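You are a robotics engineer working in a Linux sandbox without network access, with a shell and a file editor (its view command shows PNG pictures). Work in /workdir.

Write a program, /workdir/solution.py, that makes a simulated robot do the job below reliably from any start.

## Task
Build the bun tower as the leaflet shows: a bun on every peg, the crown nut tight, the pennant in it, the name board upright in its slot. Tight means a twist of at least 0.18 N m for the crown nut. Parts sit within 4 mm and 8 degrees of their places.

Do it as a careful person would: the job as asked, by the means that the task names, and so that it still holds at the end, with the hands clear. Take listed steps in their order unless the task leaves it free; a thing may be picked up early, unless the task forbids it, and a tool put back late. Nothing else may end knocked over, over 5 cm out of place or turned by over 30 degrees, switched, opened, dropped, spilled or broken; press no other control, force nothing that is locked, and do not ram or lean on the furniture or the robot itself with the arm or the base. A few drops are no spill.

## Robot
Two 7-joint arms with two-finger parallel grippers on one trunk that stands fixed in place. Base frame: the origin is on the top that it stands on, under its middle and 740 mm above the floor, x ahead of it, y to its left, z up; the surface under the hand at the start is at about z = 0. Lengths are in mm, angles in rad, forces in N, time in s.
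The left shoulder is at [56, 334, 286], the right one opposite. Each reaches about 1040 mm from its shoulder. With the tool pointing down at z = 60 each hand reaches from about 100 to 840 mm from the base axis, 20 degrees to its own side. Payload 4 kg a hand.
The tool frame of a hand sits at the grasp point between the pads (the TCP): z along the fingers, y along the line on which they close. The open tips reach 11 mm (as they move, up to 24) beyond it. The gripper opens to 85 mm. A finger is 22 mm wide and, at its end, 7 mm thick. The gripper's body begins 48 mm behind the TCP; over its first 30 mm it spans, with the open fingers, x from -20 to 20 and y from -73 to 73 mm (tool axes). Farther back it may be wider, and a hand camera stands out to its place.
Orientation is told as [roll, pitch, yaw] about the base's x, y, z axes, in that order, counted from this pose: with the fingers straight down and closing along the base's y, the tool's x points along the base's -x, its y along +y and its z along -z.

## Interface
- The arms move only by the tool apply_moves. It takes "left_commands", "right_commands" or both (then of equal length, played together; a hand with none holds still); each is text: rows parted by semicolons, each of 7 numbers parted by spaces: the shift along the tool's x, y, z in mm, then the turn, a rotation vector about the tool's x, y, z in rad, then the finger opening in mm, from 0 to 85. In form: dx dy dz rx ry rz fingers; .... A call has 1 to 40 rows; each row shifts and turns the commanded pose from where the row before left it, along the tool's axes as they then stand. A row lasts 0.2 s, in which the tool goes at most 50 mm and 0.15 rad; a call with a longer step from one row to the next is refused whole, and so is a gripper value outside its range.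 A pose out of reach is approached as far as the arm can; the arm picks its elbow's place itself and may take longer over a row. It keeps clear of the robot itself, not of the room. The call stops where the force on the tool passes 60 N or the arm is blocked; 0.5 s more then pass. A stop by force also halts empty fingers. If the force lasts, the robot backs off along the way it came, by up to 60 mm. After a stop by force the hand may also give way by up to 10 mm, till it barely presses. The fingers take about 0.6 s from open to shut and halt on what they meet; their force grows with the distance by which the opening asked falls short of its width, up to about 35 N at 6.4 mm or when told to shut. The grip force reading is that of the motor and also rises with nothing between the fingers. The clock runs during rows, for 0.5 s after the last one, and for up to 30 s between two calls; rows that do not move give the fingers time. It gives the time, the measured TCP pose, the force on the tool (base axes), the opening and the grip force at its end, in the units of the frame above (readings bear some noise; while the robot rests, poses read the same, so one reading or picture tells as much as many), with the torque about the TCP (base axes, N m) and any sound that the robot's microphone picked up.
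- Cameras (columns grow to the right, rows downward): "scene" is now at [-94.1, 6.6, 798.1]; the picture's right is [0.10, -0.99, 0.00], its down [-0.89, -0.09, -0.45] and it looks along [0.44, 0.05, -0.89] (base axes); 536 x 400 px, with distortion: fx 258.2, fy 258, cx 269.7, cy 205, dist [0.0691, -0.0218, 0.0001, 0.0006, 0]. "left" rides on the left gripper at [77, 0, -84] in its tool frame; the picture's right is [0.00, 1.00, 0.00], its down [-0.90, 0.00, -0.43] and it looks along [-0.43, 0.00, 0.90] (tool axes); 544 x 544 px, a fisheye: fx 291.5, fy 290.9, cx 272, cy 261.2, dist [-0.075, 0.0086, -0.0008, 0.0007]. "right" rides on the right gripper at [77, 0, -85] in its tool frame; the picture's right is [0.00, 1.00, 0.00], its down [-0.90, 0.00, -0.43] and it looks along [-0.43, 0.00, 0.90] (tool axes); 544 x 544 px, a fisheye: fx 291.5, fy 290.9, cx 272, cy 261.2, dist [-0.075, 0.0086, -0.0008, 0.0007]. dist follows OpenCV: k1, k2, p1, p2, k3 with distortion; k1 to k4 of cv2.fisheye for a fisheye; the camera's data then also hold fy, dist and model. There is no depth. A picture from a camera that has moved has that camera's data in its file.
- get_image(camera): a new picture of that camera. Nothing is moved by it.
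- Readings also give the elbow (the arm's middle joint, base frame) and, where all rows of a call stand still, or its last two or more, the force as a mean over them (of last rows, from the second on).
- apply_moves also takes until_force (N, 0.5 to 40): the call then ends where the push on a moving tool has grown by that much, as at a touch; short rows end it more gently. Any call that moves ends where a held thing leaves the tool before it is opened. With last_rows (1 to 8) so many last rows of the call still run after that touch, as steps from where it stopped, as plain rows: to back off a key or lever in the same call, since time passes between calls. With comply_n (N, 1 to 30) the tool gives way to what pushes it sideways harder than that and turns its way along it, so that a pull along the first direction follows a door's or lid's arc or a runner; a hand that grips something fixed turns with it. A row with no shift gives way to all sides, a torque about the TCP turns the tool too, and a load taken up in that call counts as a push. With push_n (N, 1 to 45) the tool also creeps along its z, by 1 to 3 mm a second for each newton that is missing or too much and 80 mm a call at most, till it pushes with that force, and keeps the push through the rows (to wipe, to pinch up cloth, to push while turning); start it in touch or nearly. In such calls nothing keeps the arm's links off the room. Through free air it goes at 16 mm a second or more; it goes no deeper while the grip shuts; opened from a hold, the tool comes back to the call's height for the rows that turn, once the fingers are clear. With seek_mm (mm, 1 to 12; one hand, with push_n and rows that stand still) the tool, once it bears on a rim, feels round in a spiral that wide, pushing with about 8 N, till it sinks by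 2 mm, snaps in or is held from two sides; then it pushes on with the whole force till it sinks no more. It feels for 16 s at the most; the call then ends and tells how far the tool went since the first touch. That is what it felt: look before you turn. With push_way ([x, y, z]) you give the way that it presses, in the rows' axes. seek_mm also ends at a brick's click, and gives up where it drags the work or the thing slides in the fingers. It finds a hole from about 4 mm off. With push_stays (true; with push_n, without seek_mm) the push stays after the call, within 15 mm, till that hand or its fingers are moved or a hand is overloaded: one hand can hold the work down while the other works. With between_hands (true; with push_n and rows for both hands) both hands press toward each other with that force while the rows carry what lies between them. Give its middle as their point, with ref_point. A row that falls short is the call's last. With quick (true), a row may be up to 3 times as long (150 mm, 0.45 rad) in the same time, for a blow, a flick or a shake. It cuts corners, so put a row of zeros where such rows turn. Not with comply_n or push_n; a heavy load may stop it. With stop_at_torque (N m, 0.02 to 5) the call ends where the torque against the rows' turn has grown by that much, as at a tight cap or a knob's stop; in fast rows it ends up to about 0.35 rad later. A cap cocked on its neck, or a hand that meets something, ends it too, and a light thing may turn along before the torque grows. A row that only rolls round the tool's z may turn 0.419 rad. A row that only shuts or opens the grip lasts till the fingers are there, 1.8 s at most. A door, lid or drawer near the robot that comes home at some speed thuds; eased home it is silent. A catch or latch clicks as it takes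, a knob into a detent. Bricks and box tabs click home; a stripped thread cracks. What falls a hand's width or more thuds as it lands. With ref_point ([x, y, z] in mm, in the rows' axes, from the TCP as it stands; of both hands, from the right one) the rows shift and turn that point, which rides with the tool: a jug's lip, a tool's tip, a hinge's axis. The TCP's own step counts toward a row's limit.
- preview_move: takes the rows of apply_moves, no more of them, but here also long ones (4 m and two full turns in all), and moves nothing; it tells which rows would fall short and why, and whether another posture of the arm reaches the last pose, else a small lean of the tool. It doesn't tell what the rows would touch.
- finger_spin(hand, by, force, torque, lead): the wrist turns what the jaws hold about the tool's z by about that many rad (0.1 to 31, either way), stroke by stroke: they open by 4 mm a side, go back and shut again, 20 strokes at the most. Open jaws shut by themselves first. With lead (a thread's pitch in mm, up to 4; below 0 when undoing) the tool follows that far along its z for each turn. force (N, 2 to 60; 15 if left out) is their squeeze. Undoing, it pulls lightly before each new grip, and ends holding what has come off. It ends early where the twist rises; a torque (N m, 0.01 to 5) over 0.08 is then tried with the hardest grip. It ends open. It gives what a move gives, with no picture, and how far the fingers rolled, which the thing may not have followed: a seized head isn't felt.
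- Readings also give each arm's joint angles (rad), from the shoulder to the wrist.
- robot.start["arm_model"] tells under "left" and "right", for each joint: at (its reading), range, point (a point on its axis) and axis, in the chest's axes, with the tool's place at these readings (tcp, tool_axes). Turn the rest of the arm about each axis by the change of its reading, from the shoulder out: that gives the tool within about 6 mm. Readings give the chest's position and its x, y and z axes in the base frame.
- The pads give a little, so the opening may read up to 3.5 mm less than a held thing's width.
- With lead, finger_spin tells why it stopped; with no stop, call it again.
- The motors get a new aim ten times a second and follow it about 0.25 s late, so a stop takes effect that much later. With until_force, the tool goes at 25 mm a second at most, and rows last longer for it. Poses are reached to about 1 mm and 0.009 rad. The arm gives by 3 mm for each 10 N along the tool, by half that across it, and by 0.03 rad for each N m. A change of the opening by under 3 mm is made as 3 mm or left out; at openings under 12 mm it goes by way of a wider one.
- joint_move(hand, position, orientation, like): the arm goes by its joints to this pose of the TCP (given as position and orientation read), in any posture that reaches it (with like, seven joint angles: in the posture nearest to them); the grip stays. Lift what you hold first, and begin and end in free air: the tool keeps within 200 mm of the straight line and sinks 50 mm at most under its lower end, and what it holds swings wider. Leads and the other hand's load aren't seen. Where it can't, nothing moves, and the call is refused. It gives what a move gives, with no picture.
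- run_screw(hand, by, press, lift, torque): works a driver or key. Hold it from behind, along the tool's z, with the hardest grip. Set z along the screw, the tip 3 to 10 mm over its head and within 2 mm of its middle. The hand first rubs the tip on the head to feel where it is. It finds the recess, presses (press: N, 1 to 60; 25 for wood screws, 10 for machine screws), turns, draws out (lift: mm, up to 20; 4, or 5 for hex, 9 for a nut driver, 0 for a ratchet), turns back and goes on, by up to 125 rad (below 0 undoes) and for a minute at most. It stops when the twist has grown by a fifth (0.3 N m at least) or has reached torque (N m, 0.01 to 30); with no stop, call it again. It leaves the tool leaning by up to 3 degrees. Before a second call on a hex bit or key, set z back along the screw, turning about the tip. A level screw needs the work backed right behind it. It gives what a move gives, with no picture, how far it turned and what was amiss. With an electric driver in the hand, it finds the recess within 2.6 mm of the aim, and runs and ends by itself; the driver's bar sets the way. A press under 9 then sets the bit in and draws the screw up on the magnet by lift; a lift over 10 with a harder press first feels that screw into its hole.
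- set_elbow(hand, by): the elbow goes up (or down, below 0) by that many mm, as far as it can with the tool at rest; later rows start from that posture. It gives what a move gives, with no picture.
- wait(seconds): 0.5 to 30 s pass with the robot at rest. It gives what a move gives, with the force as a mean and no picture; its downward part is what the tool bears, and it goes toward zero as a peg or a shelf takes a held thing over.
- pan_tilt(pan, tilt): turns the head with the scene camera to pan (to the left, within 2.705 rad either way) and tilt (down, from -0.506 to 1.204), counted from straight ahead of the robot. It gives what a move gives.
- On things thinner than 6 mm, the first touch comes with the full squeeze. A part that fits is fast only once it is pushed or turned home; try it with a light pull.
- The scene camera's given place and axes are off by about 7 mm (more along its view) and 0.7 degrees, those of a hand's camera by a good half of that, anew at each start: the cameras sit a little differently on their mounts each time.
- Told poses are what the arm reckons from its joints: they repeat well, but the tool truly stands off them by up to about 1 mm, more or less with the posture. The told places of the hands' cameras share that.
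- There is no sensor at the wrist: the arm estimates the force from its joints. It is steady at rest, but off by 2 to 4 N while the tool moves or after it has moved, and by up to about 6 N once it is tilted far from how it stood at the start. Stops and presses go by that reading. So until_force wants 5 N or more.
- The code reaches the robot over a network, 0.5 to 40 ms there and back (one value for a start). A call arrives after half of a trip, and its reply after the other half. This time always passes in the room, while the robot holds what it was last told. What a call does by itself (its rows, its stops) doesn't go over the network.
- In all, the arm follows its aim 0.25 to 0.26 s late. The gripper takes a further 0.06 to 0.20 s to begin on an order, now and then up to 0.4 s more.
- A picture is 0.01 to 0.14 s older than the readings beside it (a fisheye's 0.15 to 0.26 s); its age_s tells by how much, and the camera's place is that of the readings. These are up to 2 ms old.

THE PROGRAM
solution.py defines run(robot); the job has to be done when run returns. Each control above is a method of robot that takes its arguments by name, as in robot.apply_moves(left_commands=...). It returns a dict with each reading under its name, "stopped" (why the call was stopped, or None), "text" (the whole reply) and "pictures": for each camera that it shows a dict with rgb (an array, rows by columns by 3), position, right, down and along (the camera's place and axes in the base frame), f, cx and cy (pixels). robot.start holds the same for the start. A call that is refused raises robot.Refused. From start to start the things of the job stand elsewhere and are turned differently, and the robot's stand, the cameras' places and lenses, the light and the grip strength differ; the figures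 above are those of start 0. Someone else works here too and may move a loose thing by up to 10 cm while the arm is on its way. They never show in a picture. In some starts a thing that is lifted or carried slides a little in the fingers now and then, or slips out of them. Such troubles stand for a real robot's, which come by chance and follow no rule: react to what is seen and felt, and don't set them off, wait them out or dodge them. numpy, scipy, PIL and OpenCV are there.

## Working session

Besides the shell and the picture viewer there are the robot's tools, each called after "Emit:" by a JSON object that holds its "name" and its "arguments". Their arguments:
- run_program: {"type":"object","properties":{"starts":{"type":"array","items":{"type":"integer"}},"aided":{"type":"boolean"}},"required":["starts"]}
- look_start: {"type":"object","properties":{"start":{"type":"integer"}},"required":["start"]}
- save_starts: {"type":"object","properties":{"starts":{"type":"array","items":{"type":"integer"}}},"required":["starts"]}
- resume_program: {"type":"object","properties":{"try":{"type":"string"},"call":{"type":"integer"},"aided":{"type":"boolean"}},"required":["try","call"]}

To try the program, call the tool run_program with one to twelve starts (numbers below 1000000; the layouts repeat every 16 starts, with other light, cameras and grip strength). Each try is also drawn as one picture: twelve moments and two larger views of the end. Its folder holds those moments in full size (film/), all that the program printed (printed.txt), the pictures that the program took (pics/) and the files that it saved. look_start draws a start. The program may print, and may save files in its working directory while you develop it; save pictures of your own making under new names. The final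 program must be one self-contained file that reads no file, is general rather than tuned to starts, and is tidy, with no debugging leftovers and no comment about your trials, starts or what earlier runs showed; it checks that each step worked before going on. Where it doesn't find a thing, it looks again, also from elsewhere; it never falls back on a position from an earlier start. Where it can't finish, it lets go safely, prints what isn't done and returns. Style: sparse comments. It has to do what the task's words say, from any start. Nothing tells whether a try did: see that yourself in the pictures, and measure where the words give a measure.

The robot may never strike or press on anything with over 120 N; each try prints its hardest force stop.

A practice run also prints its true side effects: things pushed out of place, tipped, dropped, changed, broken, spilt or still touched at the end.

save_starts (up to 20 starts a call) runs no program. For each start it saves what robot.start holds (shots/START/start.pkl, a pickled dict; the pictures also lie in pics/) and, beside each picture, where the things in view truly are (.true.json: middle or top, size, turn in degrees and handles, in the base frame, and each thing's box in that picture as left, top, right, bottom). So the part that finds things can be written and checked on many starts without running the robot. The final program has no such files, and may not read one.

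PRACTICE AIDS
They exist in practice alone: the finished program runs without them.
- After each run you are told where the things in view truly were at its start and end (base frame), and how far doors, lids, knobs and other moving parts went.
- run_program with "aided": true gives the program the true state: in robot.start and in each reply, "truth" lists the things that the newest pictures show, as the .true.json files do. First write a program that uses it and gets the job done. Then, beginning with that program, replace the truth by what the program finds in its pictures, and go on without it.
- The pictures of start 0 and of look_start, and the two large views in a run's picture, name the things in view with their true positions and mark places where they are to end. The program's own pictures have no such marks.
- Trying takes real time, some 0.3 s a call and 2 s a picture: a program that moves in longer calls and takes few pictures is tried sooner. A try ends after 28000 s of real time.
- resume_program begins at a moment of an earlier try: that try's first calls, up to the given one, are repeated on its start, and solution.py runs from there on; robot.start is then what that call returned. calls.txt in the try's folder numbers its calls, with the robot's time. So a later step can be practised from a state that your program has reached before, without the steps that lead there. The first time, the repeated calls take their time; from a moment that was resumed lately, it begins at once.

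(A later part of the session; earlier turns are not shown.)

```bash
cd /workdir && cat src/p3_parts.py src/p4_find.py
```

```text
# A part's own frame has its origin in the middle of its underside and z up.
# body: upright cylinders (x, y, radius, top). entry: how far it slides onto its seat.
# turns: how many headings are alike, of the FACINGS that are tried. patch: a colour and points that show it.
# sides: from how many facings it can be gripped. part, lie: for a fallen part, its usual kind and how that lies.
FACINGS = 24
Kind = namedtuple("Kind", "name contours body grips opening entry turns patch sides part lie",
                  defaults=(FACINGS, None, Pose.upright((0, 0, 0))))
# The pads meet the part at `height`, `depth` from their ends, and stay above `floor`.
Grip = namedtuple("Grip", "lean height width depth floor")
Deck = namedtuple("Deck", "kind colour radius seat face pegs circle first")
Seat = namedtuple("Seat", "kind deck pose peg", defaults=(None,))


def grips(leans, *shape):
    return [Grip(lean, *shape) for lean in leans]


def peg_places(count, radius):
    return circle(radius, 0, count)


def disc_body(radius, face, sleeve, count, pegs):
    return [(0, 0, radius, face), (0, 0, 11, sleeve)] + [(x, y, 3, face + 12) for x, y, _ in peg_places(count, pegs)]


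STAMP_HEIGHT = 28.8
STAMP = Contour(circle(11.5, STAMP_HEIGHT), "red", least=0.08)
BUN = Kind("bun", [Contour(circle(10.75, STAMP_HEIGHT), "red", "line", 0.08)], [(0, 0, 22.5, 20), (0, 0, 16, 31)],
           grips((0, -0.25, 0.25, -0.45, 0.45, 0.6), 9, 44.3, 5, 2.8), 62, 12, FACINGS, ("white", circle(16, 24)))
BASE = Kind("base", [Contour(lathe((92, 0), (92, 23), (91, 24)), "red")],
            disc_body(93, 24, 70, 5, 64.5) + [(0, 0, 4, 184)] + [(-105, y, 10, 20) for y in range(-32, 33, 16)],
            [], 0, 0, 1, ("red", circle(86, 24)))
WIDE = Kind("wide tier", [Contour(lathe((76, 0), (76, 6)), "gold")], disc_body(76, 6, 52, 4, 52),
            grips((0.45, -0.45, 0.6), 39, 22, 12, 15), 48, 114, 4, ("gold", circle(66, 6)))
SMALL = Kind("small tier", [Contour(lathe((64, 0), (64, 6)), "green")], disc_body(64, 6, 52, 3, 40),
             grips((0, 0.25, -0.25, 0.45, -0.45), 39, 22, 12, 15), 48, 62, 3, ("green", circle(55, 6)))
NUT_TOP = [Contour(circle(5, 32), "dark"), Contour(lathe((9, 20), (9, 32)), "shine", keep=lambda p: p[:, 2] > 31.9)]
NUT = Kind("crown nut", NUT_TOP + [Contour(lathe((13.6, 0), (13.6, 12)), "gold", keep=lambda p: p[:, 2] < 0.1)],
           [(0, 0, 14.5, 32)], grips((0,), 8, 26.8, 5, 3) + grips((0.3, -0.3, 0.5, 0.65), 25, 18, 7, 16),
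           50, 4, FACINGS, ("gold", circle(8, 22)))
FLAG = np.array([(2.8, 0, 26), (2.8, 0, 54), (46, 0, 40)])
CLOTH = np.array([(8, 0, 34), (8, 0, 40), (8, 0, 46), (16, 0, 36), (16, 0, 44), (24, 0, 40), (32, 0, 40)])
KNOB = lathe((3, 55), (6.5, 59), (6.5, 68), (4.3, 72))
PENNANT = Kind("pennant", [Contour(FLAG, "pink", least=0.2), Contour(KNOB, "gold")],
               [(0, 0, 7, 72), (18, 0, 6, 49), (38, 0, 8, 44)], grips((0, 0.25, -0.25), 63.5, 12.9, 8, 55),
               36, 18, 1, ("pink", CLOTH))
SLAB = box((-2.3, 2.3), (-35, 35), (0, 44))
BOARD_EDGE = Contour(SLAB, "slate", least=0.2, keep=lambda p: p[:, 2] > 16)
BOARD = Kind("name board", [Contour(box([-2.3], (-33.5, 33.5), (12.7, 42)), "light", "line", 0.05),
                            Contour(SLAB, "slate", least=0.2, keep=lambda p: p[:, 2] > 43.9)],
             [(0, y, 8, 44) for y in range(-27, 28, 18)], grips((0.2, 0.1, 0.35, 0, 0.5), 34, 70, 9, 19),
             85, 12, 2, ("olive", box([-2], np.linspace(-22, 22, 15), np.linspace(24, 37, 5))), 2)
SLOT = [Contour(box((-8, 8), (-39.3, 39.3), (0, 20)), "red", keep=lambda p: p[:, 0] < 7),
        Contour(box((-3.3, 1.8), (-35.2, 35.2), [20]), "dark", least=0.15)]
SLOT_PLACE = Pose.upright((-105, 0, 0))

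DECKS = [Deck(BASE, "red", 92, 0, 24, 5, 64.5, 0), Deck(WIDE, "gold", 76, 70, 6, 4, 52, np.pi / 4),
         Deck(SMALL, "green", 64, 122, 6, 3, 40, 0)]
TIERS = {deck.kind.name: deck for deck in DECKS[1:]}
NUT_TIGHT, THREAD, PITCH, TWIST = 174.0, 7.5, 1.25, 0.3
PENNANT_IN_RACK, BOARD_IN_RACK = 7.0, 8.0


def fallen(part, contours, patch, tilt, middle, width, leans, sides=2, spin=0.0):
    """A part on its side or head, its top toward x, as a kind whose origin lies under the place to grip it."""
    rotation = turned((0, tilt, 0)) @ turned(UP * spin)
    hull = np.vstack([contour.points for contour in contours])
    lie = Pose(-middle * rotation[:, 2] * (1, 1, 0) - UP * min(hull @ rotation[2]), rotation)
    centre, radius = cv2.minEnclosingCircle(np.float32(lie.carry(hull)[:, :2]))
    opening = min(part.opening, width + (20 if part.turns > 2 else 15))
    return Kind(part.name, [contour._replace(points=lie.carry(contour.points)) for contour in contours],
                [(*centre, radius, lie.carry(hull)[:, 2].max())], grips(leans, lie.carry(middle * UP)[2], width, 7, 0.6),
                opening, 0, 1, (patch[0], lie.carry(patch[1])), sides, part, lie)


DOME = Contour(lathe((20.3, 0), (22.8, 6), (22.1, 13), (18.7, 21), (15, 25.5), (10.7, 28.8), (4, 31)), "blue", least=0.06)
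COLLAR = Contour(lathe((13.8, 0), (13.8, 13)), "shine")
NUT_SIDES = [COLLAR._replace(keep=lambda p: p[:, 0] < -11.1),
             Contour(lathe((9, 18), (9, 32)), "shine", keep=lambda p: p[:, 0] > -5.9)]
POLE = Contour(lathe((2.5, 0), (2.5, 26)), "gold", least=0.06)
BOARD_FACE = [BOARD.contours[0], Contour(SLAB, "slate", least=0.2)]
FALLEN = [
    fallen(BUN, [DOME, Contour(circle(4.2, 1.5), "dark")], ("white", circle(13, 0)), np.pi, 7, 44.3,
           (-1.25, 0, -0.4, 0.4, -0.8), FACINGS),
    fallen(BUN, [DOME], ("white", circle(11, 14)), 2.04, 8, 44.3, (-1.2, -0.8, -0.4, 0, 0.3)),
    fallen(NUT, NUT_SIDES, ("brass", lathe((6, 6), (3, 24))), np.pi / 2, 24, 18, (-1.1, -0.75, 0.4, 0, -0.4)),
    fallen(NUT, [COLLAR, Contour(circle(5, 0), "dark")], ("brass", circle(9, 4)), np.pi, 6, 26.8, (-1.25, 0, -0.4), FACINGS),
    fallen(BOARD, BOARD_FACE, ("slate", box([-2], range(-28, 29, 8), (8, 22, 36))), np.pi / 2, 33, 70,
           (-1.1, -0.9, -0.75, 0, -0.4)),
    *(fallen(PENNANT, [*PENNANT.contours, POLE], PENNANT.patch, 1.505, 63.5, 12.9, (-1.1, -0.9, -0.7, 0, -0.4), spin=spin)
      for spin in (-1.47, 1.47)),
    *(fallen(tier, [*tier.contours, Contour(circle(4.8, 52), "dark")], tier.patch, tilt, 39, 22, (0, 0.3, -0.3), FACINGS)
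      for tier in (WIDE, SMALL) for tilt in (0.13, 0.3))]


def leaflet():
    """The seats in the order of building, in the frame of the base, whose x points away from the slot."""
    for level, deck in enumerate(DECKS):
        pose = Pose.upright(UP * deck.seat, deck.first)
        if level:
            yield Seat(deck.kind, level - 1, pose)
        for peg, place in enumerate(peg_places(deck.pegs, deck.circle)):
            yield Seat(BUN, level, pose @ Pose.upright(place + UP * deck.face), peg)
    yield Seat(NUT, 2, Pose.upright(UP * (NUT_TIGHT + THREAD)))
    yield Seat(PENNANT, 2, Pose.upright(UP * (NUT_TIGHT + 14), -np.pi / 2))
    yield Seat(BOARD, 0, SLOT_PLACE.raised(8))


Sighting = namedtuple("Sighting", "kind pose score")
SLIDE_AND_TURN = (8, 8, 0, 0, 0, 0.15)


def top_view(view, z, cell):
    """A grid of places at height z under the camera, and where each of them is in the picture."""
    half = np.clip(1.3 * (view.position[2] - z) + 60, 200, 500)
    ticks = np.arange(-half, half, cell)
    grid = np.stack(np.meshgrid(view.position[0] + ticks, view.position[1] + ticks, z, indexing="ij"), -1)[:, :, 0]
    return grid, view.project(grid)


def ring_mean(image, inner, outer, cell):
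    ticks = cell * np.arange(-(outer // cell) - 1, outer // cell + 2)
    radius = np.hypot(*np.meshgrid(ticks, ticks))
    kernel = np.clip(0.5 + np.minimum(radius - (inner or -cell), outer - radius) / cell, 0, 1)
    return cv2.filter2D(image, -1, np.float32(kernel / kernel.sum()))


def peaks(score, grid, least, spacing, most=30):
    """The best local maxima of a score, as places on the table."""
    size = 2 * int(spacing / (grid[1, 0, 0] - grid[0, 0, 0])) + 1
    found = (score > least) & (score == ndimage.maximum_filter(score, size))
    places = []
    for place in grid[found][np.argsort(-score[found])][:300] * (1, 1, 0):
        if len(places) < most and all(apart(place, other) > spacing for other in places):
            places.append(place)
    return places


def blobs(view, colour, z, inside, outside, least, cell, most=30):
    grid, pixels = top_view(view, z, cell)
    image = view.read(view.mask[colour], pixels)
    score = ring_mean(image, *inside, cell) - ring_mean(image, *outside, cell)
    return peaks(score, grid, least, inside[1] + 8, most)


def best_match(view, probes, place, spread=0, cell=3, yaws=np.linspace(-np.pi, np.pi, 48, endpoint=False)):
    """The upright pose near a place at which probes (colour, weight, points) score highest."""
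    ticks = np.arange(-spread, spread + 1, cell)
    places = place + box(ticks, ticks, [0])
    rotations = Rotation.from_rotvec(np.outer(yaws, UP)).as_matrix()
    score = sum(weight * view.share(colour, places[:, None, None] + points @ rotations.transpose(0, 2, 1))
                for colour, weight, points in probes)
    which, yaw = np.unravel_index(np.argmax(score), score.shape)
    return Pose(places[which], rotations[yaw]), score.max()


def find_buns(view, z=0.0):
    grid, pixels = top_view(view, z + STAMP_HEIGHT, 1.5)
    red, white = view.read(view.field["red"], pixels), view.read(view.mask["white"], pixels)
    score = (ring_mean(red, 0, 11.5, 1.5) - ring_mean(red, 13, 16, 1.5)) * (ring_mean(white, 13, 17, 1.5) > 0.55)
    for place in (peak + UP * z for peak in peaks(score, grid, 0.06, 20, 60)):
        dough, around = (view.at(view.field["white"], ring + place) for ring in (circle(15, 25), circle(34, 12)))
        if (view.share("white", circle(17, 22) + place) > 0.65 and np.mean(around > np.median(dough) - 0.08) < 0.25
                and 0.02 < view.share("red", lathe((3, 30), (7, 30), (10.7, 29)) + place) < 0.8):
            contours = BUN.contours if view.pixel_size(place) < 0.9 else [STAMP]
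            pose, share = fit(view, contours, Pose.upright(place), (3, 3, 0, 0, 0, 0), reach=2)
            if share > 0.5:
                yield Sighting(BUN, pose, share)


def peg_turn(view, deck, pose, span, taken=()):
    """The turn, of up to `span`, that lays a deck's bare pegs on those in the picture; None if they don't show."""
    turns = np.arange(-span, span, 0.006)
    angles = turns[:, None] + [2 * np.pi * peg / deck.pegs for peg in range(deck.pegs) if peg not in taken]
    feet = deck.circle * np.stack([np.cos(angles), np.sin(angles), 0 * angles], -1)
    middle = pose.carry(feet[:, :, None] + np.outer(deck.face + np.array([2.5, 6, 9.5]), UP))
    aside = unit(np.cross(middle - view.position, pose.rotation[:, 2]))
    left, *peg, right = (view.at(view.colour, middle + aside * by) for by in (-5.5, -2, 0, 2, 5.5))

    def unlike(a, b):
        return np.linalg.norm(a - b, axis=-1) / (np.linalg.norm(a + b, axis=-1) + 0.3)

    ridge = np.mean([np.minimum(unlike(part, left), unlike(part, right)) for part in peg], axis=0)
    flanks = [view.at(view.mask[deck.colour], middle + aside * by) for by in (-6, 6)]
    likely = np.minimum(*flanks) * (1 - view.at(view.mask["white"], middle))
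    score = (likely * np.clip(ridge - 0.7 * unlike(left, right), 0, 0.15)).mean(axis=2).sum(axis=1)
    score = ndimage.gaussian_filter1d(score, 3)
    top = np.clip(score - 0.6 * score.max(), 0, None) * (abs(turns - turns[np.argmax(score)]) < 5 / deck.circle)
    return np.average(turns, weights=top) if score.max() > 0.025 else None


def deck_turn(view, deck, pose, taken):
    """How far a deck is turned from a pose, by its bare pegs and by the buns on the others."""
    turns = [peg_turn(view, deck, pose, 0.2, taken)] if len(taken) < deck.pegs else []
    for place in peg_places(deck.pegs, deck.circle)[taken]:
        bun, share = fit(view, BUN.contours, pose @ Pose.upright(place + UP * deck.face), (5, 5, 0, 0, 0, 0), reach=5)
        seen = pose.inverse().carry(bun.position)
        if share > 0.55 and abs(np.hypot(*seen[:2]) - deck.circle) < 2.5:
            turns.append(wrap(bearing(seen) - bearing(place)))
    return np.median([turn for turn in turns if turn is not None] or [0.0])


def find_discs(view, deck, lift=0.0, least=0.4):
    rims = (15, deck.radius - 6), (deck.radius + 12, deck.radius + 26)
    for place in blobs(view, deck.colour, lift + deck.face, *rims, least, 4, 2):
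        pose, share = fit(view, deck.kind.contours, Pose.upright(place + UP * lift), reach=12)
        if share > least + 0.05:
            yield pose, share


def find_tier(view, deck):
    for pose, share in find_discs(view, deck):
        turn = peg_turn(view, deck, pose, np.pi / deck.pegs + 0.1)
        if turn is not None:
            yield Sighting(deck.kind, pose.spun(turn), share)


def face_slot(view, place):
    """The base at a place, turned so that its slot lies where the picture has it, and how well that matches."""
    probes = [("red", 1, box((-110, -100), np.linspace(-36, 36, 9), [19])),
              ("red", -1, box((-110, -100), (-58, -50, 50, 58), [10])), ("red", -1, box([-128], (-30, 0, 30), [0]))]
    return best_match(view, probes, place, yaws=np.linspace(-np.pi, np.pi, 180))


def find_base(view):
    for pose, share in find_discs(view, DECKS[0]):
        pose, score = face_slot(view, pose.position)
        turn = peg_turn(view, DECKS[0], pose, 0.15)
        if turn is not None and score > 0.45:
            yield Sighting(BASE, pose.spun(turn), share * score)


def find_nuts(view):
    foot, around, rim, bore = circle(11, 4, 16), circle(18, 0, 16), circle(7, 32, 12), circle(2, 32, 6)
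    probes = [("brass", 1, foot), ("brass", -1, around), ("bright", 1, rim), ("bright", -1, bore), ("wood", -0.5, rim)]
    for place in blobs(view, "brass", 14, (0, 11), (25, 35), 0.35, 2, 6):
        pose, _ = best_match(view, probes, place, 12, 1, [0])
        pose, share = fit(view, NUT.contours, pose, (3, 3, 0, 0, 0, 0), reach=2.5)
        hollow = view.share("bright", pose.carry(bore)) < 0.7 * view.share("bright", pose.carry(rim))
        alone = view.share("wood", pose.carry(circle(26, 0))) > 0.35 and view.share("brass", pose.carry(around)) < 0.4
        warm = view.share("brass", pose.carry(foot)) > 0.35 and view.at(view.field["red"], pose.carry(foot)).mean() > -0.06
        if share > 0.66 and hollow and alone and warm:
            yield Sighting(NUT, pose, share)


def find_pennants(view):
    probes = [("pink", 1, CLOTH), ("brass", 1, circle(3, 65, 6)), ("brass", -0.5, circle(13, 65, 8))]
    for place in blobs(view, "pink", PENNANT_IN_RACK + 40, (0, 10), (35, 45), 0.08, 2, 2):
        pose, score = best_match(view, probes, place + UP * PENNANT_IN_RACK, 27)
        if score > 1.0:
            pose, share = fit(view, PENNANT.contours, pose, SLIDE_AND_TURN, reach=4)
            if share > 0.4:
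                yield Sighting(PENNANT, pose, share)


def find_boards(view, z):
    along, up = np.linspace(-31, 31, 7), (24, 32, 40)
    face, lettering = box([-2], along, up + (43,)), BOARD.patch[1]
    sides = [box([0], [-38.5], up), box([0], [38.5], up), box([3], along, [47])]
    probes = [("slate", 3, face), ("olive", 1, lettering[::4])] + [("slate", -1, side) for side in sides]
    for place in blobs(view, "olive", 33, (0, 12), (48, 60), 0.2, 2.5, 8):
        facing_away = bearing(place - view.position) + np.linspace(-1.2, 1.2, 27)
        pose, _ = best_match(view, probes, place + UP * z, 18, 2, facing_away)
        pose, share = fit(view, [BOARD_EDGE], pose, SLIDE_AND_TURN, reach=4)
        contrast = sorted(view.share("slate", pose.carry(face)) - view.share("slate", pose.carry(side)) for side in sides)
        face_on = unit(pose.position + 30 * UP - view.position) @ pose.rotation[:, 0] > 0.3
        lettered = view.share("olive", pose.carry(lettering)) > 0.4 and view.share("gold", pose.carry(lettering)) > 0.1
        if share > 0.65 and face_on and lettered and contrast[0] > 0.15 and contrast[1] > 0.35:
            yield Sighting(BOARD, pose, share)


def rough_match(view, kind, pose):
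    """How well a kind's outline stands out of the picture, at the best of a few shifts from a pose."""
    ticks = np.linspace(-0.3, 0.3, 7) * min(kind.body[0][2], 42)
    shifts, strengths = box(ticks, ticks, [0]), []
    for contour in (contour for contour in kind.contours if contour.kind == "step"):
        points, normals = outline(view, contour.points, pose)
        if len(points):
            pixels = view.project(pose.carry(points) + shifts[:, None])
            step = normals * 2.5 / view.pixel_size(pose.position)
            inside, outside = (view.read(view.field[contour.field], pixels + side * step) for side in (-1, 1))
            strengths.append(np.clip((inside - outside) / (3 * contour.least), -1, 1).mean(axis=1))
    strength = np.mean(strengths, axis=0)
    return Sighting(kind, pose.shifted(shifts[np.argmax(strength)]), strength.max())


def fit_fallen(view, kind, pose):
    """A fallen part near a pose; it is taken to rest on something only where lying flat fits worse."""
    flat, flat_share = fit(view, kind.contours, pose, (6, 6, 0, 0, 0, 0.2), reach=2 + kind.body[0][2] / 7)
    tipped, share = fit(view, kind.contours, flat, (3, 3, 0, 0.1, 0.1, 0.1), pivot=kind.grips[0].height, reach=4)
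    pose = tipped if share > flat_share + 0.1 else flat
    shares = [fit(view, [contour], pose, (0.2, 0.2, 0, 0, 0, 0), reach=1)[1] for contour in kind.contours]
    return Sighting(kind, pose, np.mean(shares + [0.5] * (len(shares) < 2)))


def find_fallen(view, part, z, plausible):
    kinds = [kind for kind in FALLEN if kind.part is part]
    (colour, patch), radius = kinds[0].patch, kinds[0].body[0][2]
    inside, outside = (0, np.linalg.norm(patch.std(axis=0))), (radius + 12, radius + 20)
    for place in blobs(view, colour.replace("white", "blue"), z + patch[:, 2].mean(), inside, outside, 0.15, 2):
        from_above = apart(place, view.position) < 2 * (view.position[2] - z) - 180
        if from_above and view.pixel_size(place) < 1.4 and plausible(place + UP * z):
            tries = []
            for kind in kinds:
                centred = Pose.upright(kind.patch[1].mean(axis=0) * (-1, -1, 0))
                rough = [rough_match(view, kind, Pose.upright(place + UP * z, yaw) @ centred) for yaw in headings(24)]
                tries += [fit_fallen(view, kind, start.pose) for start in sorted(rough, key=lambda s: -s.score)[:3]]
            best = max(tries, key=lambda sighting: sighting.score)
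            if best.score > 0.62:
                yield best


def sits_at(view, kind, pose):
    """Whether a part's outline shows where it would if the part stood at a pose."""
    play = 0.1 * (kind is PENNANT)
    seen, share = fit(view, kind.contours, pose, (3, 3, 0, play, play, play), reach=4)
    note("sits", seen.position - pose.position, round(share, 2))
    return share > 0.5 and apart(seen.position, pose.position) < 3


def sightings(view, board_in_rack):
    return itertools.chain(find_buns(view), find_base(view), find_tier(view, DECKS[1]), find_tier(view, DECKS[2]),
                           find_nuts(view), find_pennants(view), find_boards(view, BOARD_IN_RACK * board_in_rack))


def mount_error(marks):
    """How a hand's camera really sits, from the rays along which it saw things that stayed put."""
    which, place, axes, ray, z, blur = map(np.array, zip(*marks))
    which = np.unique(which, return_inverse=True)[1]

    def misses(mount):
        origin = place + axes @ mount[:3]
        way = np.einsum("nij,nj->ni", axes, ray @ turned(mount[3:] / 1000).T)
        seen = (origin + way * ((z - origin[:, 2]) / way[:, 2])[:, None])[:, :2]
        mean = np.stack([np.bincount(which, c / blur ** 2) / np.bincount(which, blur ** -2) for c in seen.T], 1)
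        return np.r_[((seen - mean[which]) / blur[:, None]).ravel(), mount / (5, 5, 10, 8, 8, 8)]

    rough = least_squares(misses, np.zeros(6), loss="soft_l1", f_scale=3).x
    return least_squares(misses, rough, loss="cauchy", f_scale=2).x
```

```bash
cd /workdir && cat src/p2_arm.py src/p5_table.py
```

```text
FINGERS_DOWN = np.diag([-1.0, 1.0, -1.0])
UPPER_ARM, FOREARM, WRIST, NEAREST, FARTHEST, MOST_BEND = 420.8, 314.3, 309.5, 262.0, 715.0, 1.97
EASY_LEAN = 0.7  # leaning farther, the hand drags the elbow down and may flip the wrist
# The mast with its foot and the arms' pedestals, as upright cylinders (x, y, radius, top).
TRUNK = np.array([(-70, 0, 60, 900), (0, 0, 50, 100), (45, 0, 20, 100), (60, 330, 64, 450), (60, -330, 64, 450)], float)
HAND_BODY = np.vstack([(0, 0, -95, 38), (0, 0, -130, 40), (77, 0, -84, 24), (55, 0, -115, 24),
                       box([0], [0], range(-175, -320, -45), [48])])


class Setback(Exception):
    """A step went wrong in a way that is worth a fresh look and another try."""


class Unfinished(Exception):
    """The job cannot be completed."""


def tool_axes(facing, lean=0.0):
    """Fingers down, the camera on the side `facing`, the wrist leaning to that side by `lean`."""
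    out = heading(facing)
    x, z = np.cos(lean) * out - np.sin(lean) * UP, -np.sin(lean) * out - np.cos(lean) * UP
    return np.array([x, np.cross(z, x), z]).T


def rotation_vector(rotation):
    return Rotation.from_matrix(rotation).as_rotvec()


def angle_between(pose, other):
    return np.linalg.norm(rotation_vector(pose.rotation.T @ other.rotation))


def backed(pose, by):
    return pose.shifted(-by * pose.rotation[:, 2])


def steps(first, ends, step=45.0):
    """The straight ways from a pose on through others, in steps that a row can take."""
    way = []
    for start, end in zip([first, *ends], ends):
        shift, turn = end.position - start.position, rotation_vector(start.rotation.T @ end.rotation)
        count = int(np.ceil(max(np.linalg.norm(shift) / step - 1e-6, np.linalg.norm(turn) / 0.145, 1e-6)))
        way += [Pose(start.position + share * shift, start.rotation @ turned(share * turn))
                for share in np.arange(1, count + 1) / count]
    return way


def finger_tip(gap):
    return np.interp(gap, (0, 22, 44, 68, 85), (23.7, 24, 21.8, 16.7, 10.6))


def hand_shape(gap):
    """Spheres (x, y, z, radius) in the tool's frame that cover the hand, its camera and the wrist."""
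    tip, half = finger_tip(gap), gap / 2
    finger = [(x, half + 3.5, tip - back, 3.6) for x in (-7.5, 0, 7.5) for back in (3.5, 14, 25)]
    for side in (-1, 1):
        finger += [(5 * side, half + 11, tip - 38, 9), (10 * side, half + 22, tip - 52, 10),
                   (10 * side, half / 2 + 14, -60, 10), (5 * side, 55, -72, 15)]
    return np.vstack([finger, np.multiply(finger, (1, -1, 1, 1)), HAND_BODY])


def lowest(shape, pose):
    return min(pose.carry(shape[:, :3])[:, 2] - shape[:, 3])


class Arm:
    def __init__(self, robot, name):
        self.robot, self.name = robot, name
        self.inward = 1 if name == "right" else -1
        self.shoulder = np.array([60.0, -330.0 * self.inward, 286.0])
        self.mount, self.marks = np.zeros(6), []
        self.opening = 85.0
        self.read(robot.start)
        self.aim = self.pose

    def read(self, reply):
        self.reply = reply
        rotation = Rotation.from_euler("xyz", reply[self.name + "_orientation"]).as_matrix() @ FINGERS_DOWN
        self.pose = Pose(np.array(reply[self.name + "_position"], float), rotation)
        self.gap = reply[self.name + "_finger_gap"]
        self.force = np.array(reply[self.name + "_force"], float)
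        self.joints = reply[self.name + "_joint angles"]

    def polar(self, pose):
        """The wrist's azimuth and distance from the shoulder's axis, and the hand's turn against that azimuth."""
        wrist = backed(pose, WRIST).position - self.shoulder
        return bearing(wrist), np.hypot(*wrist[:2]), wrap(bearing(pose.rotation[:, 0]) - bearing(wrist))

    def forearm(self, pose):
        """The wrist's distance from the shoulder and the forearm's slope, with the elbow up."""
        wrist = backed(pose, WRIST).position - self.shoulder
        stretch = np.linalg.norm(wrist)
        crook = np.arccos(np.clip((FOREARM ** 2 + stretch ** 2 - UPPER_ARM ** 2) / (2 * FOREARM * stretch), -1, 1))
        return stretch, np.arcsin(wrist[2] / stretch) - crook

    def spare_reach(self, pose):
        (azimuth, radius, _), (stretch, slope) = self.polar(pose), self.forearm(pose)
        forearm, line = tool_axes(azimuth, -slope)[:, 0], unit(backed(pose, WRIST).position - self.shoulder)
        tool = pose.rotation[:, 2]
        bend, off_line, crook = np.arccos(np.clip([tool @ forearm, tool @ line, forearm @ line], -1, 1))
        # Wherever the elbow goes, the wrist stays bent by off_line - crook; straight, it could flip.
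        bend = min(MOST_BEND - bend, off_line - crook - 0.1)
        return min(stretch - NEAREST, FARTHEST - stretch, radius - 150, 250 * bend, 200 * (2.2 - abs(azimuth)))

    def station(self, azimuth, radius, turn, z):
        azimuth, turn = azimuth * self.inward, turn * self.inward
        position = self.shoulder + radius * heading(azimuth)
        return Pose(np.array([*position[:2], z]), tool_axes(azimuth + turn))

    def rows(self, poses, step):
        way = [self.aim] + steps(self.aim, poses, step)
        moves = (start.inverse() @ end for start, end in zip(way, way[1:]))
        return [(*move.position, *rotation_vector(move.rotation)) for move in moves]

    def text(self, rows):
        return ";".join(" ".join(f"{value:.5f}" for value in (*row, self.opening)) for row in rows)

    def move(self, *poses, step=45.0, rest=0, **options):
        """Go through the poses in straight lines; False if the arm was stopped or fell short."""
        rows = self.rows(poses, step) + [(0,) * 6] * rest
        for first in range(0, len(rows), 40):
            self.read(self.robot.apply_moves(**{self.name + "_commands": self.text(rows[first:first + 40])}, **options))
            if self.reply["stopped"] or "out of reach" in self.reply["text"]:
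                self.aim = self.pose
                return False
        self.aim = poses[-1] if poses else self.aim
        drift = self.pose.position - self.aim.position
        astray = np.linalg.norm(drift) > 12 or angle_between(self.pose, self.aim) > 0.05
        if astray or "push_n" in options:
            self.aim = self.pose
        elif np.linalg.norm(drift) > 1.6:
            self.aim = self.aim.shifted(0.7 * drift)
        return not astray

    def sweep(self, route, **options):
        """Follow a route, halting now and then to raise the elbow if the hand leans far at one of its ends."""
        stride = 5 if np.pi - min(self.aim.tilt, route[-1].tilt) > EASY_LEAN else len(route)
        while len(route) > stride:
            if not self.move(*route[:stride], **options):
                return False
            self.raise_elbow()
            route = route[stride:]
        return self.move(*route, rest=2, **options)

    def retrace(self, route):
        """Go back by two steps of a route that was broken off."""
        away = [np.linalg.norm(pose.position - self.pose.position) + 300 * angle_between(pose, self.pose) for pose in route]
        passed = route[:max(np.argmin(away), 1)]
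        self.move(*passed[:-3:-1], step=20, rest=2)

    def has_struck(self):
        return any(words in (self.reply["stopped"] or "") for words in ("blocked", "force"))

    def is_flipped(self):
        return self.joints[5] < 0

    def is_wound(self):
        return self.is_flipped() or abs(self.joints[0]) > 2.7 or abs(self.joints[2]) > 1.9

    def raise_elbow(self):
        """Undo a sideways lean of the elbow, but not all of it where its highest place is behind the shoulder."""
        slope = self.forearm(self.pose)[1]
        ahead = self.polar(self.pose)[1] - FOREARM * np.cos(slope) > 80
        sag = backed(self.pose, WRIST).position[2] - FOREARM * np.sin(slope) - self.reply[self.name + "_elbow"][2]
        if (sag > 60 or ahead and abs(self.joints[2]) > 0.9) and self.joints[1] > 0 and not self.is_flipped():
            with contextlib.suppress(self.robot.Refused):
                self.read(self.robot.set_elbow(hand=self.name, by=300 if ahead else float(min(sag - 30, 300))))
                self.aim = self.pose
                note("elbow", round(sag), ahead, self.reply[self.name + "_joint angles"], self.reply["stopped"])

    def unwind(self, azimuth):
        """Take the plain posture at a station near the shoulder; a flipped wrist is first straightened and rolled."""
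        station = self.station(azimuth, 380, 0, 360)
        azimuth, slope = self.polar(station)[0], self.forearm(station)[1]
        plain = [azimuth, 0.2, 0, 1.4 - slope, 0, np.pi / 2 + slope, 0]
        straight = backed(Pose(backed(station, WRIST).position, tool_axes(azimuth, -plain[5])), -WRIST)
        stages = [(straight, [*self.joints[:5], 0, self.joints[6]]), (straight, [*plain[:5], 0, 0]), *2 * [(station, plain)]]
        for pose, like in stages if self.is_flipped() else stages[-1:]:
            angles = Rotation.from_matrix(pose.rotation @ FINGERS_DOWN).as_euler("xyz")
            with contextlib.suppress(self.robot.Refused):
                self.read(self.robot.joint_move(hand=self.name, position=pose.position.tolist(),
                                                orientation=angles.tolist(), like=list(map(float, like))))
                note("unwind", np.array(self.joints), self.reply["stopped"])
        self.aim = self.pose

    def fingers(self, opening):
        self.opening = opening
        self.move(rest=2)

    def spin(self, angle):
        """Turn the nut; gives how far that takes it down its thread, and whether it ended at the full twist."""
        lead = float(np.copysign(PITCH, angle))
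        self.read(self.robot.finger_spin(hand=self.name, by=angle, force=30, torque=TWIST, lead=lead))
        self.aim, self.opening = self.pose, self.gap
        return lead * abs(self.reply["fingers rolled"]) / (2 * np.pi), "twist" in (self.reply["stopped"] or "")

    def path(self, goal, height, straighten, fits):
        """At `height`, from over the hand to over the goal: round the shoulder, and not past the wrist's stop."""
        ends = []
        for pose in (self.aim, goal):
            tilt = rotation_vector(tool_axes(pose.yaw).T @ pose.rotation)
            tilt *= EASY_LEAN / max(np.linalg.norm(tilt), EASY_LEAN)
            ends.append(np.array([*self.polar(Pose(pose.position, tool_axes(pose.yaw) @ turned(tilt))), *tilt]))
        wound = 0 if self.is_flipped() else self.inward * self.joints[6]
        ends[0][2] = wound + wrap(ends[0][2] - wound)
        nearest = ends[0][2] + wrap(ends[1][2] - ends[0][2])
        ends[1][2] = nearest if abs(nearest) < 3.3 else ends[1][2]
        change = ends[1] - ends[0]
        sweep = abs(change[0] + change[2]) + np.linalg.norm(change[3:])
        count = int(max(sweep / 0.14, np.hypot(change[0] * max(ends[0][1], ends[1][1]), change[1]) / 43)) + 1
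        poses = []
        for k, (azimuth, radius, turn, *tilt) in enumerate(np.linspace(*ends, count + 1)):
            rotation = tool_axes(azimuth + turn) @ turned(np.multiply(tilt, 1 - straighten * np.sin(np.pi * k / count)))
            place = (self.shoulder + radius * heading(azimuth) + WRIST * rotation[:, 2]) * (1, 1, 0) + height * UP
            drawn_in = (Pose(place - by * heading(azimuth), rotation) for by in np.arange(0, radius - 300, 5))
            poses.append(next(filter(fits, drawn_in), Pose(place, rotation)))
        return poses

    def picture(self):
        return View(self.robot.get_image(camera=self.name)["pictures"][self.name], self.mount)

    def calibrate(self, view, seen):
        for thing, pose in seen:
            if thing.kind.turns > 2:
                point = pose.position + UP * thing.kind.contours[0].points[:, 2].max()
                blur = np.hypot(0.4, 0.3 * view.pixel_size(point))
                self.marks.append((thing.serial, *view.told, (point - view.position) @ view.axes, point[2], blur))
        if self.marks:
            self.mount = mount_error(self.marks)


class Thing:
    serials = itertools.count()

    def __init__(self, kind, pose):
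        self.kind, self.pose, self.serial = kind, pose, next(self.serials)
        self.picture, self.coarseness, self.votes, self.best_vote, self.inspected = None, np.inf, 0.0, 0.0, False

    def could_be(self, kind, pose):
        small = (kind.part or kind).turns == FACINGS
        reach = 30 if kind is self.kind or small else 75
        return kind.name == self.kind.name and apart(pose.position, self.pose.position) < reach

    def update(self, view, kind, pose, score):
        """Take a sighting in; False if it has the thing lying another way than a better one had."""
        size = view.pixel_size(pose.position)
        vote = score / max(size, 0.8)
        if kind is not self.kind and vote < self.best_vote:
            return False
        moved = kind is not self.kind or apart(pose.position, self.pose.position) > 3 + 5 * size
        if moved or size < max(1.2 * self.coarseness, 0.9):
            self.kind, self.pose, self.coarseness = kind, pose, size
        self.picture, self.votes, self.best_vote = view.picture, self.votes + vote, max(self.best_vote, vote)
        return True

    def shows_in(self, view):
        """Whether the thing is in a close picture, if not by the search of the whole picture, then by its outline."""
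        kind = self.kind
        if self.picture is not view.picture:
            if kind.part:
                _, pose, share = fit_fallen(view, kind, self.pose)
            else:
                contours = [BOARD_EDGE] if kind is BOARD else kind.contours
                pose, share = fit(view, contours, self.pose, (4, 4, 0, 0, 0, 0.1 * (kind.turns < 3)), reach=4)
            if share > (0.64 if kind is NUT else 0.8 if kind is BOARD else 0.3 if kind.part is BUN else 0.5):
                self.update(view, kind, pose, share)
        return self.picture is view.picture


def cylinders(kind, pose):
    body = np.array(kind.body, float)
    tops = pose.carry(body[:, [0, 1, 3]])
    return np.c_[tops[:, :2], body[:, 2], tops[:, 2]]


def distance_to(points, posts):
    side = apart(points[..., None, :], posts) - posts[:, 2]
    over = points[..., None, 2] - posts[:, 3]
    distance = np.hypot(np.maximum(side, 0), np.maximum(over, 0)) + np.minimum(np.maximum(side, over), 0)
    return distance.min(axis=-1, initial=500.0)


class Table:
    """The loose parts, the tower as far as it is built, and the space that has been seen to be free."""
    CELL = 10.0
    VOXELS = np.float32(np.mgrid[-300:850:CELL, -1250:950:CELL, CELL:300:CELL]).transpose(1, 2, 3, 0)
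    AHEAD = np.array([heading(angle) for angle in np.linspace(-0.5, 0.5, 21)])

    def __init__(self):
        self.free = np.zeros(self.VOXELS.shape[:3], bool)
        self.doubts = np.zeros(self.VOXELS.shape[:3], int)
        self.bare = np.zeros(self.VOXELS.shape[:2])
        self.wall = self.room = None
        self.things, self.built, self.mislaid, self.board_in_rack = [], [], None, True
        self.base, self.heading_known, self.twists = None, True, [0.0] * len(DECKS)

    @property
    def level(self):
        return sum(seat.kind.name in TIERS for seat in self.built)

    def carve(self, view, seen=()):
        """Whatever lies on a line of sight to bare wood or to a known thing is free."""
        wood = cv2.medianBlur(np.uint8(view.mask["wood"]), 3)
        clear = wood.copy()
        for thing, pose in seen:
            for x, y, radius, top in cylinders(thing.kind, pose):
                hull = view.project(lathe((radius + 7, 0), (radius + 7, top + 3)) + (x, y, 0))
                cv2.fillConvexPoly(clear, cv2.convexHull(np.int32(hull)), 1)
        clear = cv2.erode(clear, np.ones((5, 5), np.uint8), borderValue=0)
        lit = cv2.erode(cv2.medianBlur(np.uint8(1 - view.mask["dark"]), 7), np.ones((9, 9), np.uint8), borderValue=0)

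        def seen_against(points, *masks):
            pixels = np.moveaxis(view.project(points), -1, 0)[::-1]
            below = points[..., 2] < view.position[2] - 0.4 * apart(points, view.position)
            return [below & (ndimage.map_coordinates(mask, pixels, order=0) > 0) for mask in masks]

        open_question = ~self.free
        self.free[open_question], in_sight = seen_against(self.VOXELS[open_question], clear, lit)
        self.doubts[open_question] += in_sight
        bare, in_sight = seen_against(self.VOXELS[:, :, 0], wood, lit)
        self.bare += 0.35 * (bare | in_sight) * (bare - self.bare)
        self.wall, self.room = self.far_edge(), None

    def far_edge(self):
        """Normals and distances of three lines that run closely along the far edge of the table."""
        ahead = self.VOXELS[:, :, 0][ndimage.binary_opening(self.free[:, :, 0], iterations=2)] @ self.AHEAD.T
        distances = ahead.max(axis=0, initial=0.0)
        first = np.argmax((ahead > distances - 80).sum(axis=0)[1:-1])
        return self.AHEAD[first:first + 3], distances[first:first + 3]

    def solid(self):
        """Voxels that were in sight more than once, never proved free, and stand on others like them."""
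        ground = self.VOXELS[:, :, :1]
        known = (distance_to(ground, TRUNK) < 60) | (distance_to(ground, self.tower()) < 15)
        solid = ~self.free & ~known & (self.doubts > 1)
        for z in range(1, solid.shape[2]):
            overhang = (np.ones((1, 1)), np.ones((3, 3)), None)[z % 3]
            solid[:, :, z] &= ndimage.binary_dilation(solid[:, :, z - 1], overhang)
        return solid

    def spots(self, radius):
        """Places on the table with room for a disc, and by how much each was not seen to be bare of late."""
        room, lately = (ndimage.distance_transform_edt(mask, self.CELL)[::3, ::3]
                        for mask in (self.free[:, :, 0], self.bare > 0.55))
        places = self.VOXELS[::3, ::3, 0] * (1, 1, 0)
        usable = np.minimum(room, distance_to(places, self.posts())) > radius
        return places[usable], np.maximum(radius - lately[usable], 0)

    def take_in(self, view):
        """Update everything from the picture of an empty hand; gives the things seen, with their poses in it."""
        self.things = [thing for thing in self.things if not self.is_gone(view, thing)]
        if self.base:
            self.follow_tower(view)
        found = [sighting for sighting in sightings(view, self.board_in_rack) if not self.base or not (
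            sighting.kind is BASE or self.hidden_by_tower(view, sighting.pose.position + 20 * UP))]
        seen = {}
        for kind, pose, score in itertools.chain(found, self.strays(view) if self.mislaid else ()):
            near = [thing for thing in self.things if thing.could_be(kind, pose)]
            if not near:
                near = [Thing(kind, pose)]
                self.things += near
            if near[0].update(view, kind, pose, score):
                seen[near[0]] = pose
        self.carve(view, seen.items())
        return seen.items()

    def strays(self, view):
        """Sightings of the mislaid kind of part where it may have fallen: on the table or on the top deck."""
        part, deck = self.mislaid, DECKS[self.level]
        face = deck.seat + deck.face

        def has_room(place):
            if place[2] > 1:
                buns = [self.place_of(seat).position for seat in self.built if seat.kind is BUN and seat.deck == self.level]
                return 20 < apart(place, self.base.position) < deck.radius and all(apart(place, bun) > 32 for bun in buns)
            near = apart(self.VOXELS[:, :, 0], place) < 35
            was_bare = near.any() and self.free[near, 0].mean() > 0.4
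            return (was_bare or part.turns < FACINGS) and not self.hidden_by_tower(view, place + 12 * UP)

        def plausible(place):
            stamped = part is BUN and view.share("red", lathe((4, 30), (8, 30), (12, 30)) + place) > 0.06
            return has_room(place) and not stamped

        if part is BUN:
            yield from (sighting for sighting in find_buns(view, face) if has_room(sighting.pose.position))
        for z in (0, face):
            yield from find_fallen(view, part, z, plausible)

    @staticmethod
    def is_gone(view, thing):
        *_, radius, top = thing.kind.body[0]
        probes = thing.pose.carry(circle(0.4 * radius, 0.85 * top))
        return thing.kind.turns > 2 and view.pixel_size(probes[0]) < 1.6 and view.share("wood", probes) > 0.85

    def hidden_by_tower(self, view, point):
        return distance_to(np.linspace(point, view.position, 60), self.tower(rod=False)).min() < 0

    def candidates(self, kind):
        things = [thing for thing in self.things if thing.kind.name == kind.name]
        most = max((thing.votes for thing in things), default=0)
        if kind is not BUN:
            return sorted(things, key=lambda thing: -thing.votes)[:1]
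        return sorted(things, key=lambda t: (t.votes < 0.1 * most, apart(t.pose.position, self.base.position)))

    def forget(self, thing):
        self.things = [other for other in self.things if other is not thing]

    def deck(self, level):
        return self.base @ Pose.upright(UP * DECKS[level].seat, DECKS[level].first + self.twists[level])

    def place_of(self, seat):
        return self.base.spun(self.twists[seat.deck] if seat.kind is BUN else 0) @ seat.pose

    def tower(self, rod=True):
        if not self.base:
            return np.zeros((0, 4))
        posts = np.vstack([cylinders(BASE, self.base)] + [cylinders(s.kind, self.place_of(s)) for s in self.built])
        return posts if rod else posts[posts[:, 2] > 10]

    def posts(self, ignore=None):
        return np.vstack([TRUNK, self.tower()] + [cylinders(t.kind, t.pose) for t in self.things if t is not ignore])

    def follow_tower(self, view, trust=0.7):
        """Measure the top deck anew, if it shows well enough, and move the whole tower with it."""
        level = self.level
        deck, before = DECKS[level], self.deck(level)
        size = view.pixel_size(before.position)
        pose, share = fit(view, deck.kind.contours, before, (6, 6, 0, 0, 0, 0), reach=5)
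        if share < 0.3:
            discs = [pose for pose, _ in find_discs(view, deck, deck.seat, 0.3)]
            if not discs or apart(discs[0].position, before.position) > 130:
                return
            pose = Pose(discs[0].position, before.rotation)
        shift = pose.position - before.position
        if np.linalg.norm(shift) > 3 + 5 * size:
            self.base, self.heading_known = self.base.shifted(shift), False
        elif size < 1.15:
            turn = deck_turn(view, deck, pose, [s.peg for s in self.built if s.deck == level and s.kind is BUN])
            turn *= trust if abs(turn) < 0.06 else 1
            self.base = self.base.shifted(shift * (trust + 0.2)).spun(0 if level else turn)
            self.twists[level] += turn if level else 0
        if not self.heading_known:
            faced, score = face_slot(view, self.base.position)
            if score > 0.55:
                self.base, self.heading_known, self.twists[level] = faced, True, 0.0

    def follow_slot(self, view):
        pose, share = fit(view, SLOT, self.base @ SLOT_PLACE, (5, 5, 0, 0, 0, 0.08), reach=6)
        if share > 0.5:
            self.base = pose @ SLOT_PLACE.inverse()
        return share > 0.5

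    def clearance(self, shape, poses, ignore=None, floor=0.0):
        """How far a shape of spheres stays from everything, at each of the poses."""
        if self.room is None:
            self.room = ndimage.distance_transform_edt(~self.solid(), sampling=self.CELL)
        points = np.array([pose.carry(shape[:, :3]) for pose in poses])
        posts = self.posts(ignore)
        posts = posts[(posts[:, 3] > floor + 1) & (apart(posts[:, None], points[:, 0]).min(axis=1) < 300)]
        cells = np.moveaxis((points - self.VOXELS[0, 0, 0]) / self.CELL, -1, 0)
        unknown = ndimage.map_coordinates(self.room, cells, order=1, mode="nearest")
        unknown = np.where(points[..., 2] < 300, unknown, np.inf)
        return (np.minimum.reduce([distance_to(points, posts), unknown, self.to_wall(points)]) - shape[:, 3]).min(axis=1)

    def to_wall(self, points):
        normals, distances = self.wall
        return (distances - points @ normals.T).min(axis=-1) + 5
```

```bash
cd /workdir && cat src/p6_plan.py
```

```text
Pick = namedtuple("Pick", "effort thing arm grip facing")
HOVER, LOOK_UNDER, LIFT = 70.0, 55.0, 60.0
RELAY = 12.0  # the effort of setting a part down on the way and taking it anew


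def grasp(part, grip, facing):
    """The tool's pose for a grip on a part."""
    rotation, tip = tool_axes(facing, grip.lean), finger_tip(grip.width)
    offset = part.rotation[:, 2] * grip.height - rotation[:, 2] * (tip - grip.depth)
    corner = offset[2] - tip * np.cos(grip.lean) - 11 * abs(np.sin(grip.lean))
    return Pose(part.position + offset + UP * max(grip.floor - corner, 0), rotation)


def stance(kind, hold):
    """A held part brought as nearly upright as the hand can lean: the table under it, in the tool's frame, and its tilt."""
    lean = np.arctan2(-hold.rotation[0, 2], -hold.rotation[2, 2])
    tool = Pose(np.zeros(3), tool_axes(0, np.clip(lean, -1.25, 1.12)))
    part = tool @ hold
    floor = min(part.position[2] - kind.body[0][2] * np.sin(part.tilt), lowest(HAND_BODY, tool) - 5)
    return tool.inverse() @ Pose.upright((*part.position[:2], floor), part.yaw), part.tilt


def most_tilt(kind):
    """Let go with less tilt than this, a part comes to stand on its foot."""
    return 0.85 if kind.turns > 2 else 0.04 * (kind is BOARD)


def goes_straight_in(kind, pose):
    """Whether a part, taken as it is, sits in the fingers exactly enough to be seated."""
    return not kind.part or kind.part.turns < 3 and pose.tilt < 0.12


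def part_shape(kind):
    """Small spheres that fill a part's outline."""
    grid = box(*2 * [range(-84, 85, 14)], (4, 18, 32, 46))
    return np.c_[grid, np.full(len(grid), 6)][distance_to(grid, np.array(kind.body, float)) < 2]


class Planner:
    def __init__(self, table, arms):
        self.table, self.arms, self.failures = table, arms, []

    def effort(self, arm, shape, poses, **options):
        """How awkward it is to go through the poses; infinite if they cannot be used."""
        spare = min(arm.spare_reach(pose) for pose in poses)
        usable = spare > 0 and lowest(shape, poses[0]) > 0
        room = self.table.clearance(shape, poses, **options).min() if usable else 0
        if room < 1:
            return np.inf
        turn = abs(arm.polar(poses[0])[2])
        failed = sum(who is arm and np.linalg.norm(where.position - poses[0].position) < 130
                     and angle_between(where, poses[0]) < 0.5 for who, where in self.failures)
        crowding = max(1 - apart(backed(poses[0], 250).position, arm.shoulder * (1, -1, 1)) / 190, 0)
        strain = 0.15 * turn + 5 * max(turn - 2.5, 0) + max(1 - spare / 50, 0) ** 2
        return 12 / (room + 2) + strain + 10 * crowding + 4 * np.log1p(failed)

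    def picking(self, arm, thing, tool):
        poses = [tool, backed(tool, HOVER / 2), backed(tool, HOVER), tool.raised(LIFT)]
        return self.effort(arm, hand_shape(thing.kind.opening), poses, ignore=thing, floor=thing.pose.position[2])

    def seating(self, arm, seat, tool):
        kind = seat.kind
        if tool.rotation[2, 2] > (-0.98 if kind is NUT else -0.6) or kind is NUT and abs(arm.polar(tool)[2]) > 1.6:
            return np.inf
        poses = [tool, backed(tool, HOVER / 2), backed(tool, HOVER), tool.raised(kind.entry / 2),
                 tool.raised(kind.entry + LOOK_UNDER)]
        return self.effort(arm, hand_shape(kind.opening), poses, floor=self.table.place_of(seat).position[2])

    def righting(self, arm, thing, tool, seat):
        """The effort of going on from a grip on a fallen part."""
        kind, hold = seat.kind, tool.inverse() @ thing.pose @ thing.kind.lie
        _, tilt = stance(kind, hold)
        standing_up = 6 * tilt if tilt < most_tilt(kind) else np.inf
        if not goes_straight_in(thing.kind, thing.pose):
            return standing_up
        tools = (self.table.place_of(seat).spun(turn) @ hold.inverse() for turn in headings(kind.turns))
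        return min(standing_up + RELAY / 2, *(self.seating(arm, seat, tool) for tool in tools))

    def pick(self, thing, seat):
        """The easiest way to take a thing so that it can be seated or righted; failing that, to take it at all."""
        kind, target = thing.kind, self.table.place_of(seat)
        facings, options = headings(kind.sides), []
        for arm, (rank, grip) in itertools.product(self.arms, enumerate(kind.grips)):
            if 0.3 * rank > min((option.effort for option in options), default=np.inf) - 1.5:
                continue
            tools = [grasp(thing.pose, grip, thing.pose.yaw + facing) for facing in facings]
            picks = np.array([self.picking(arm, thing, tool) for tool in tools])
            if picks.min() < np.inf and not kind.part:
                seats = [self.seating(arm, seat, grasp(target, grip, target.yaw + facing)) for facing in facings]
                seats = np.tile(np.reshape(seats, (kind.turns, -1)).min(axis=0), kind.turns)
            for k in np.flatnonzero(picks < np.inf):
                onward = self.righting(arm, thing, tools[k], seat) if kind.part else seats[k]
                effort = picks[k] + min(onward, np.inf if kind is PENNANT else RELAY) + 0.3 * rank
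                options.append(Pick(effort, thing, arm, grip, thing.pose.yaw + facings[k]))
        return min((option for option in options if option.effort < np.inf), key=lambda o: o.effort, default=None)

    def turn_to_seat(self, load, seat):
        """Which of its equal headings a held part is best seated in; None if it has to be set down first."""
        tools = {turn: load.tool_for(self.table.place_of(seat), turn) for turn in headings(seat.kind.turns)}
        efforts = {turn: self.seating(load.arm, seat, tool) for turn, tool in tools.items()}
        best = min(efforts, key=efforts.get)
        return best if efforts[best] < RELAY and goes_straight_in(load.taken_as, load.origin) else None

    def spare_place(self, arm, kind, hold, seat):
        """A tool pose that sets a held part down on bare table, from where it can be taken on toward its seat."""
        spots, doubt = self.table.spots(max(np.hypot(x, y) + radius for x, y, radius, _ in kind.body) + 30)
        strain = sum(np.maximum(abs(apart(spots, other.shoulder) - 450) - 100, 0) for other in self.arms)
        options = []
        for spot in spots[np.argsort(strain + 0.4 * apart(spots, arm.pose.position) + 15 * doubt)][:300:3]:
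            things = [Thing(kind, Pose.upright(spot, turn)) for turn in headings(12)]
            efforts = [self.picking(arm, thing, thing.pose @ hold.inverse()) for thing in things]
            for k in np.argsort(efforts)[:12 if kind.sides == 2 else 1]:
                if efforts[k] < np.inf:
                    onward = self.pick(things[k], seat)
                    options.append((efforts[k] + (onward.effort if onward else 3 * RELAY), things[k].pose @ hold.inverse()))
            if sum(effort < RELAY for effort, _ in options) > 8:
                break
        return min(options, key=lambda option: option[0])[1] if options else None

    def viewpoint(self, arms, place, distance, facing):
        """An arm and a pose from which its camera looks at a place, from about the side `facing`."""
        options = []
        for arm, aside, lean, back in itertools.product(arms, (0, 0.5, -0.5), (0.3, 0, 0.55, -0.3), (0, 60)):
            pose = backed(Pose(place, tool_axes(facing + aside, lean)), distance + back)
            amiss = abs(aside) + 2 * abs(lean - 0.3) + back / 50
            options.append((self.effort(arm, hand_shape(85), [pose]) + amiss, arm, pose))
        effort, arm, pose = min(options, key=lambda option: option[0])
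        return (arm, pose) if effort < 6 else None

    def route(self, arm, shape, goal):
        """The lowest path to the goal that keeps well clear of everything, else the best one, and whether it is clear."""
        def fits(pose):
            points = pose.carry(shape[:, :3])
            room = np.minimum(self.table.to_wall(points) - 25, distance_to(points, TRUNK) - 10)
            return arm.spare_reach(pose) > -3 and all(room > shape[:, 3])

        routes = []
        least = max(arm.aim.position[2], goal.position[2])
        tightest = min(self.table.clearance(shape, [arm.aim])[0], 0) - 3
        for height, straighten in itertools.product(np.arange(least, max(least + 1, 420), 25), (0, 1)):
            poses = arm.path(goal, height, straighten, fits)
            up, down = steps(arm.aim, poses[:1], 22), steps(poses[-1], [goal], 22)
            across, upright = (self.table.clearance(shape, part) for part in (steps(poses[0], poses, 14), up + down[:-1]))
            short = [max(0, *(-15 - arm.spare_reach(pose) for pose in part)) for part in (up, poses[1:] + down)]
            lack = sum(np.maximum(26 - across, 0) ** 2) / 50 + 3 * max(-min(upright), 0) + 0.3 * sum(short)
            way = steps(arm.aim, [poses[0], *poses, poses[-1], goal])  # a halt at each corner keeps it from being cut
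            routes.append((lack + 0.03 * height + 0.1 * straighten, way, min(*across, *upright + 10) > tightest))
            if not lack:
                break
        return min(routes, key=lambda route: route[0])[1:]
```

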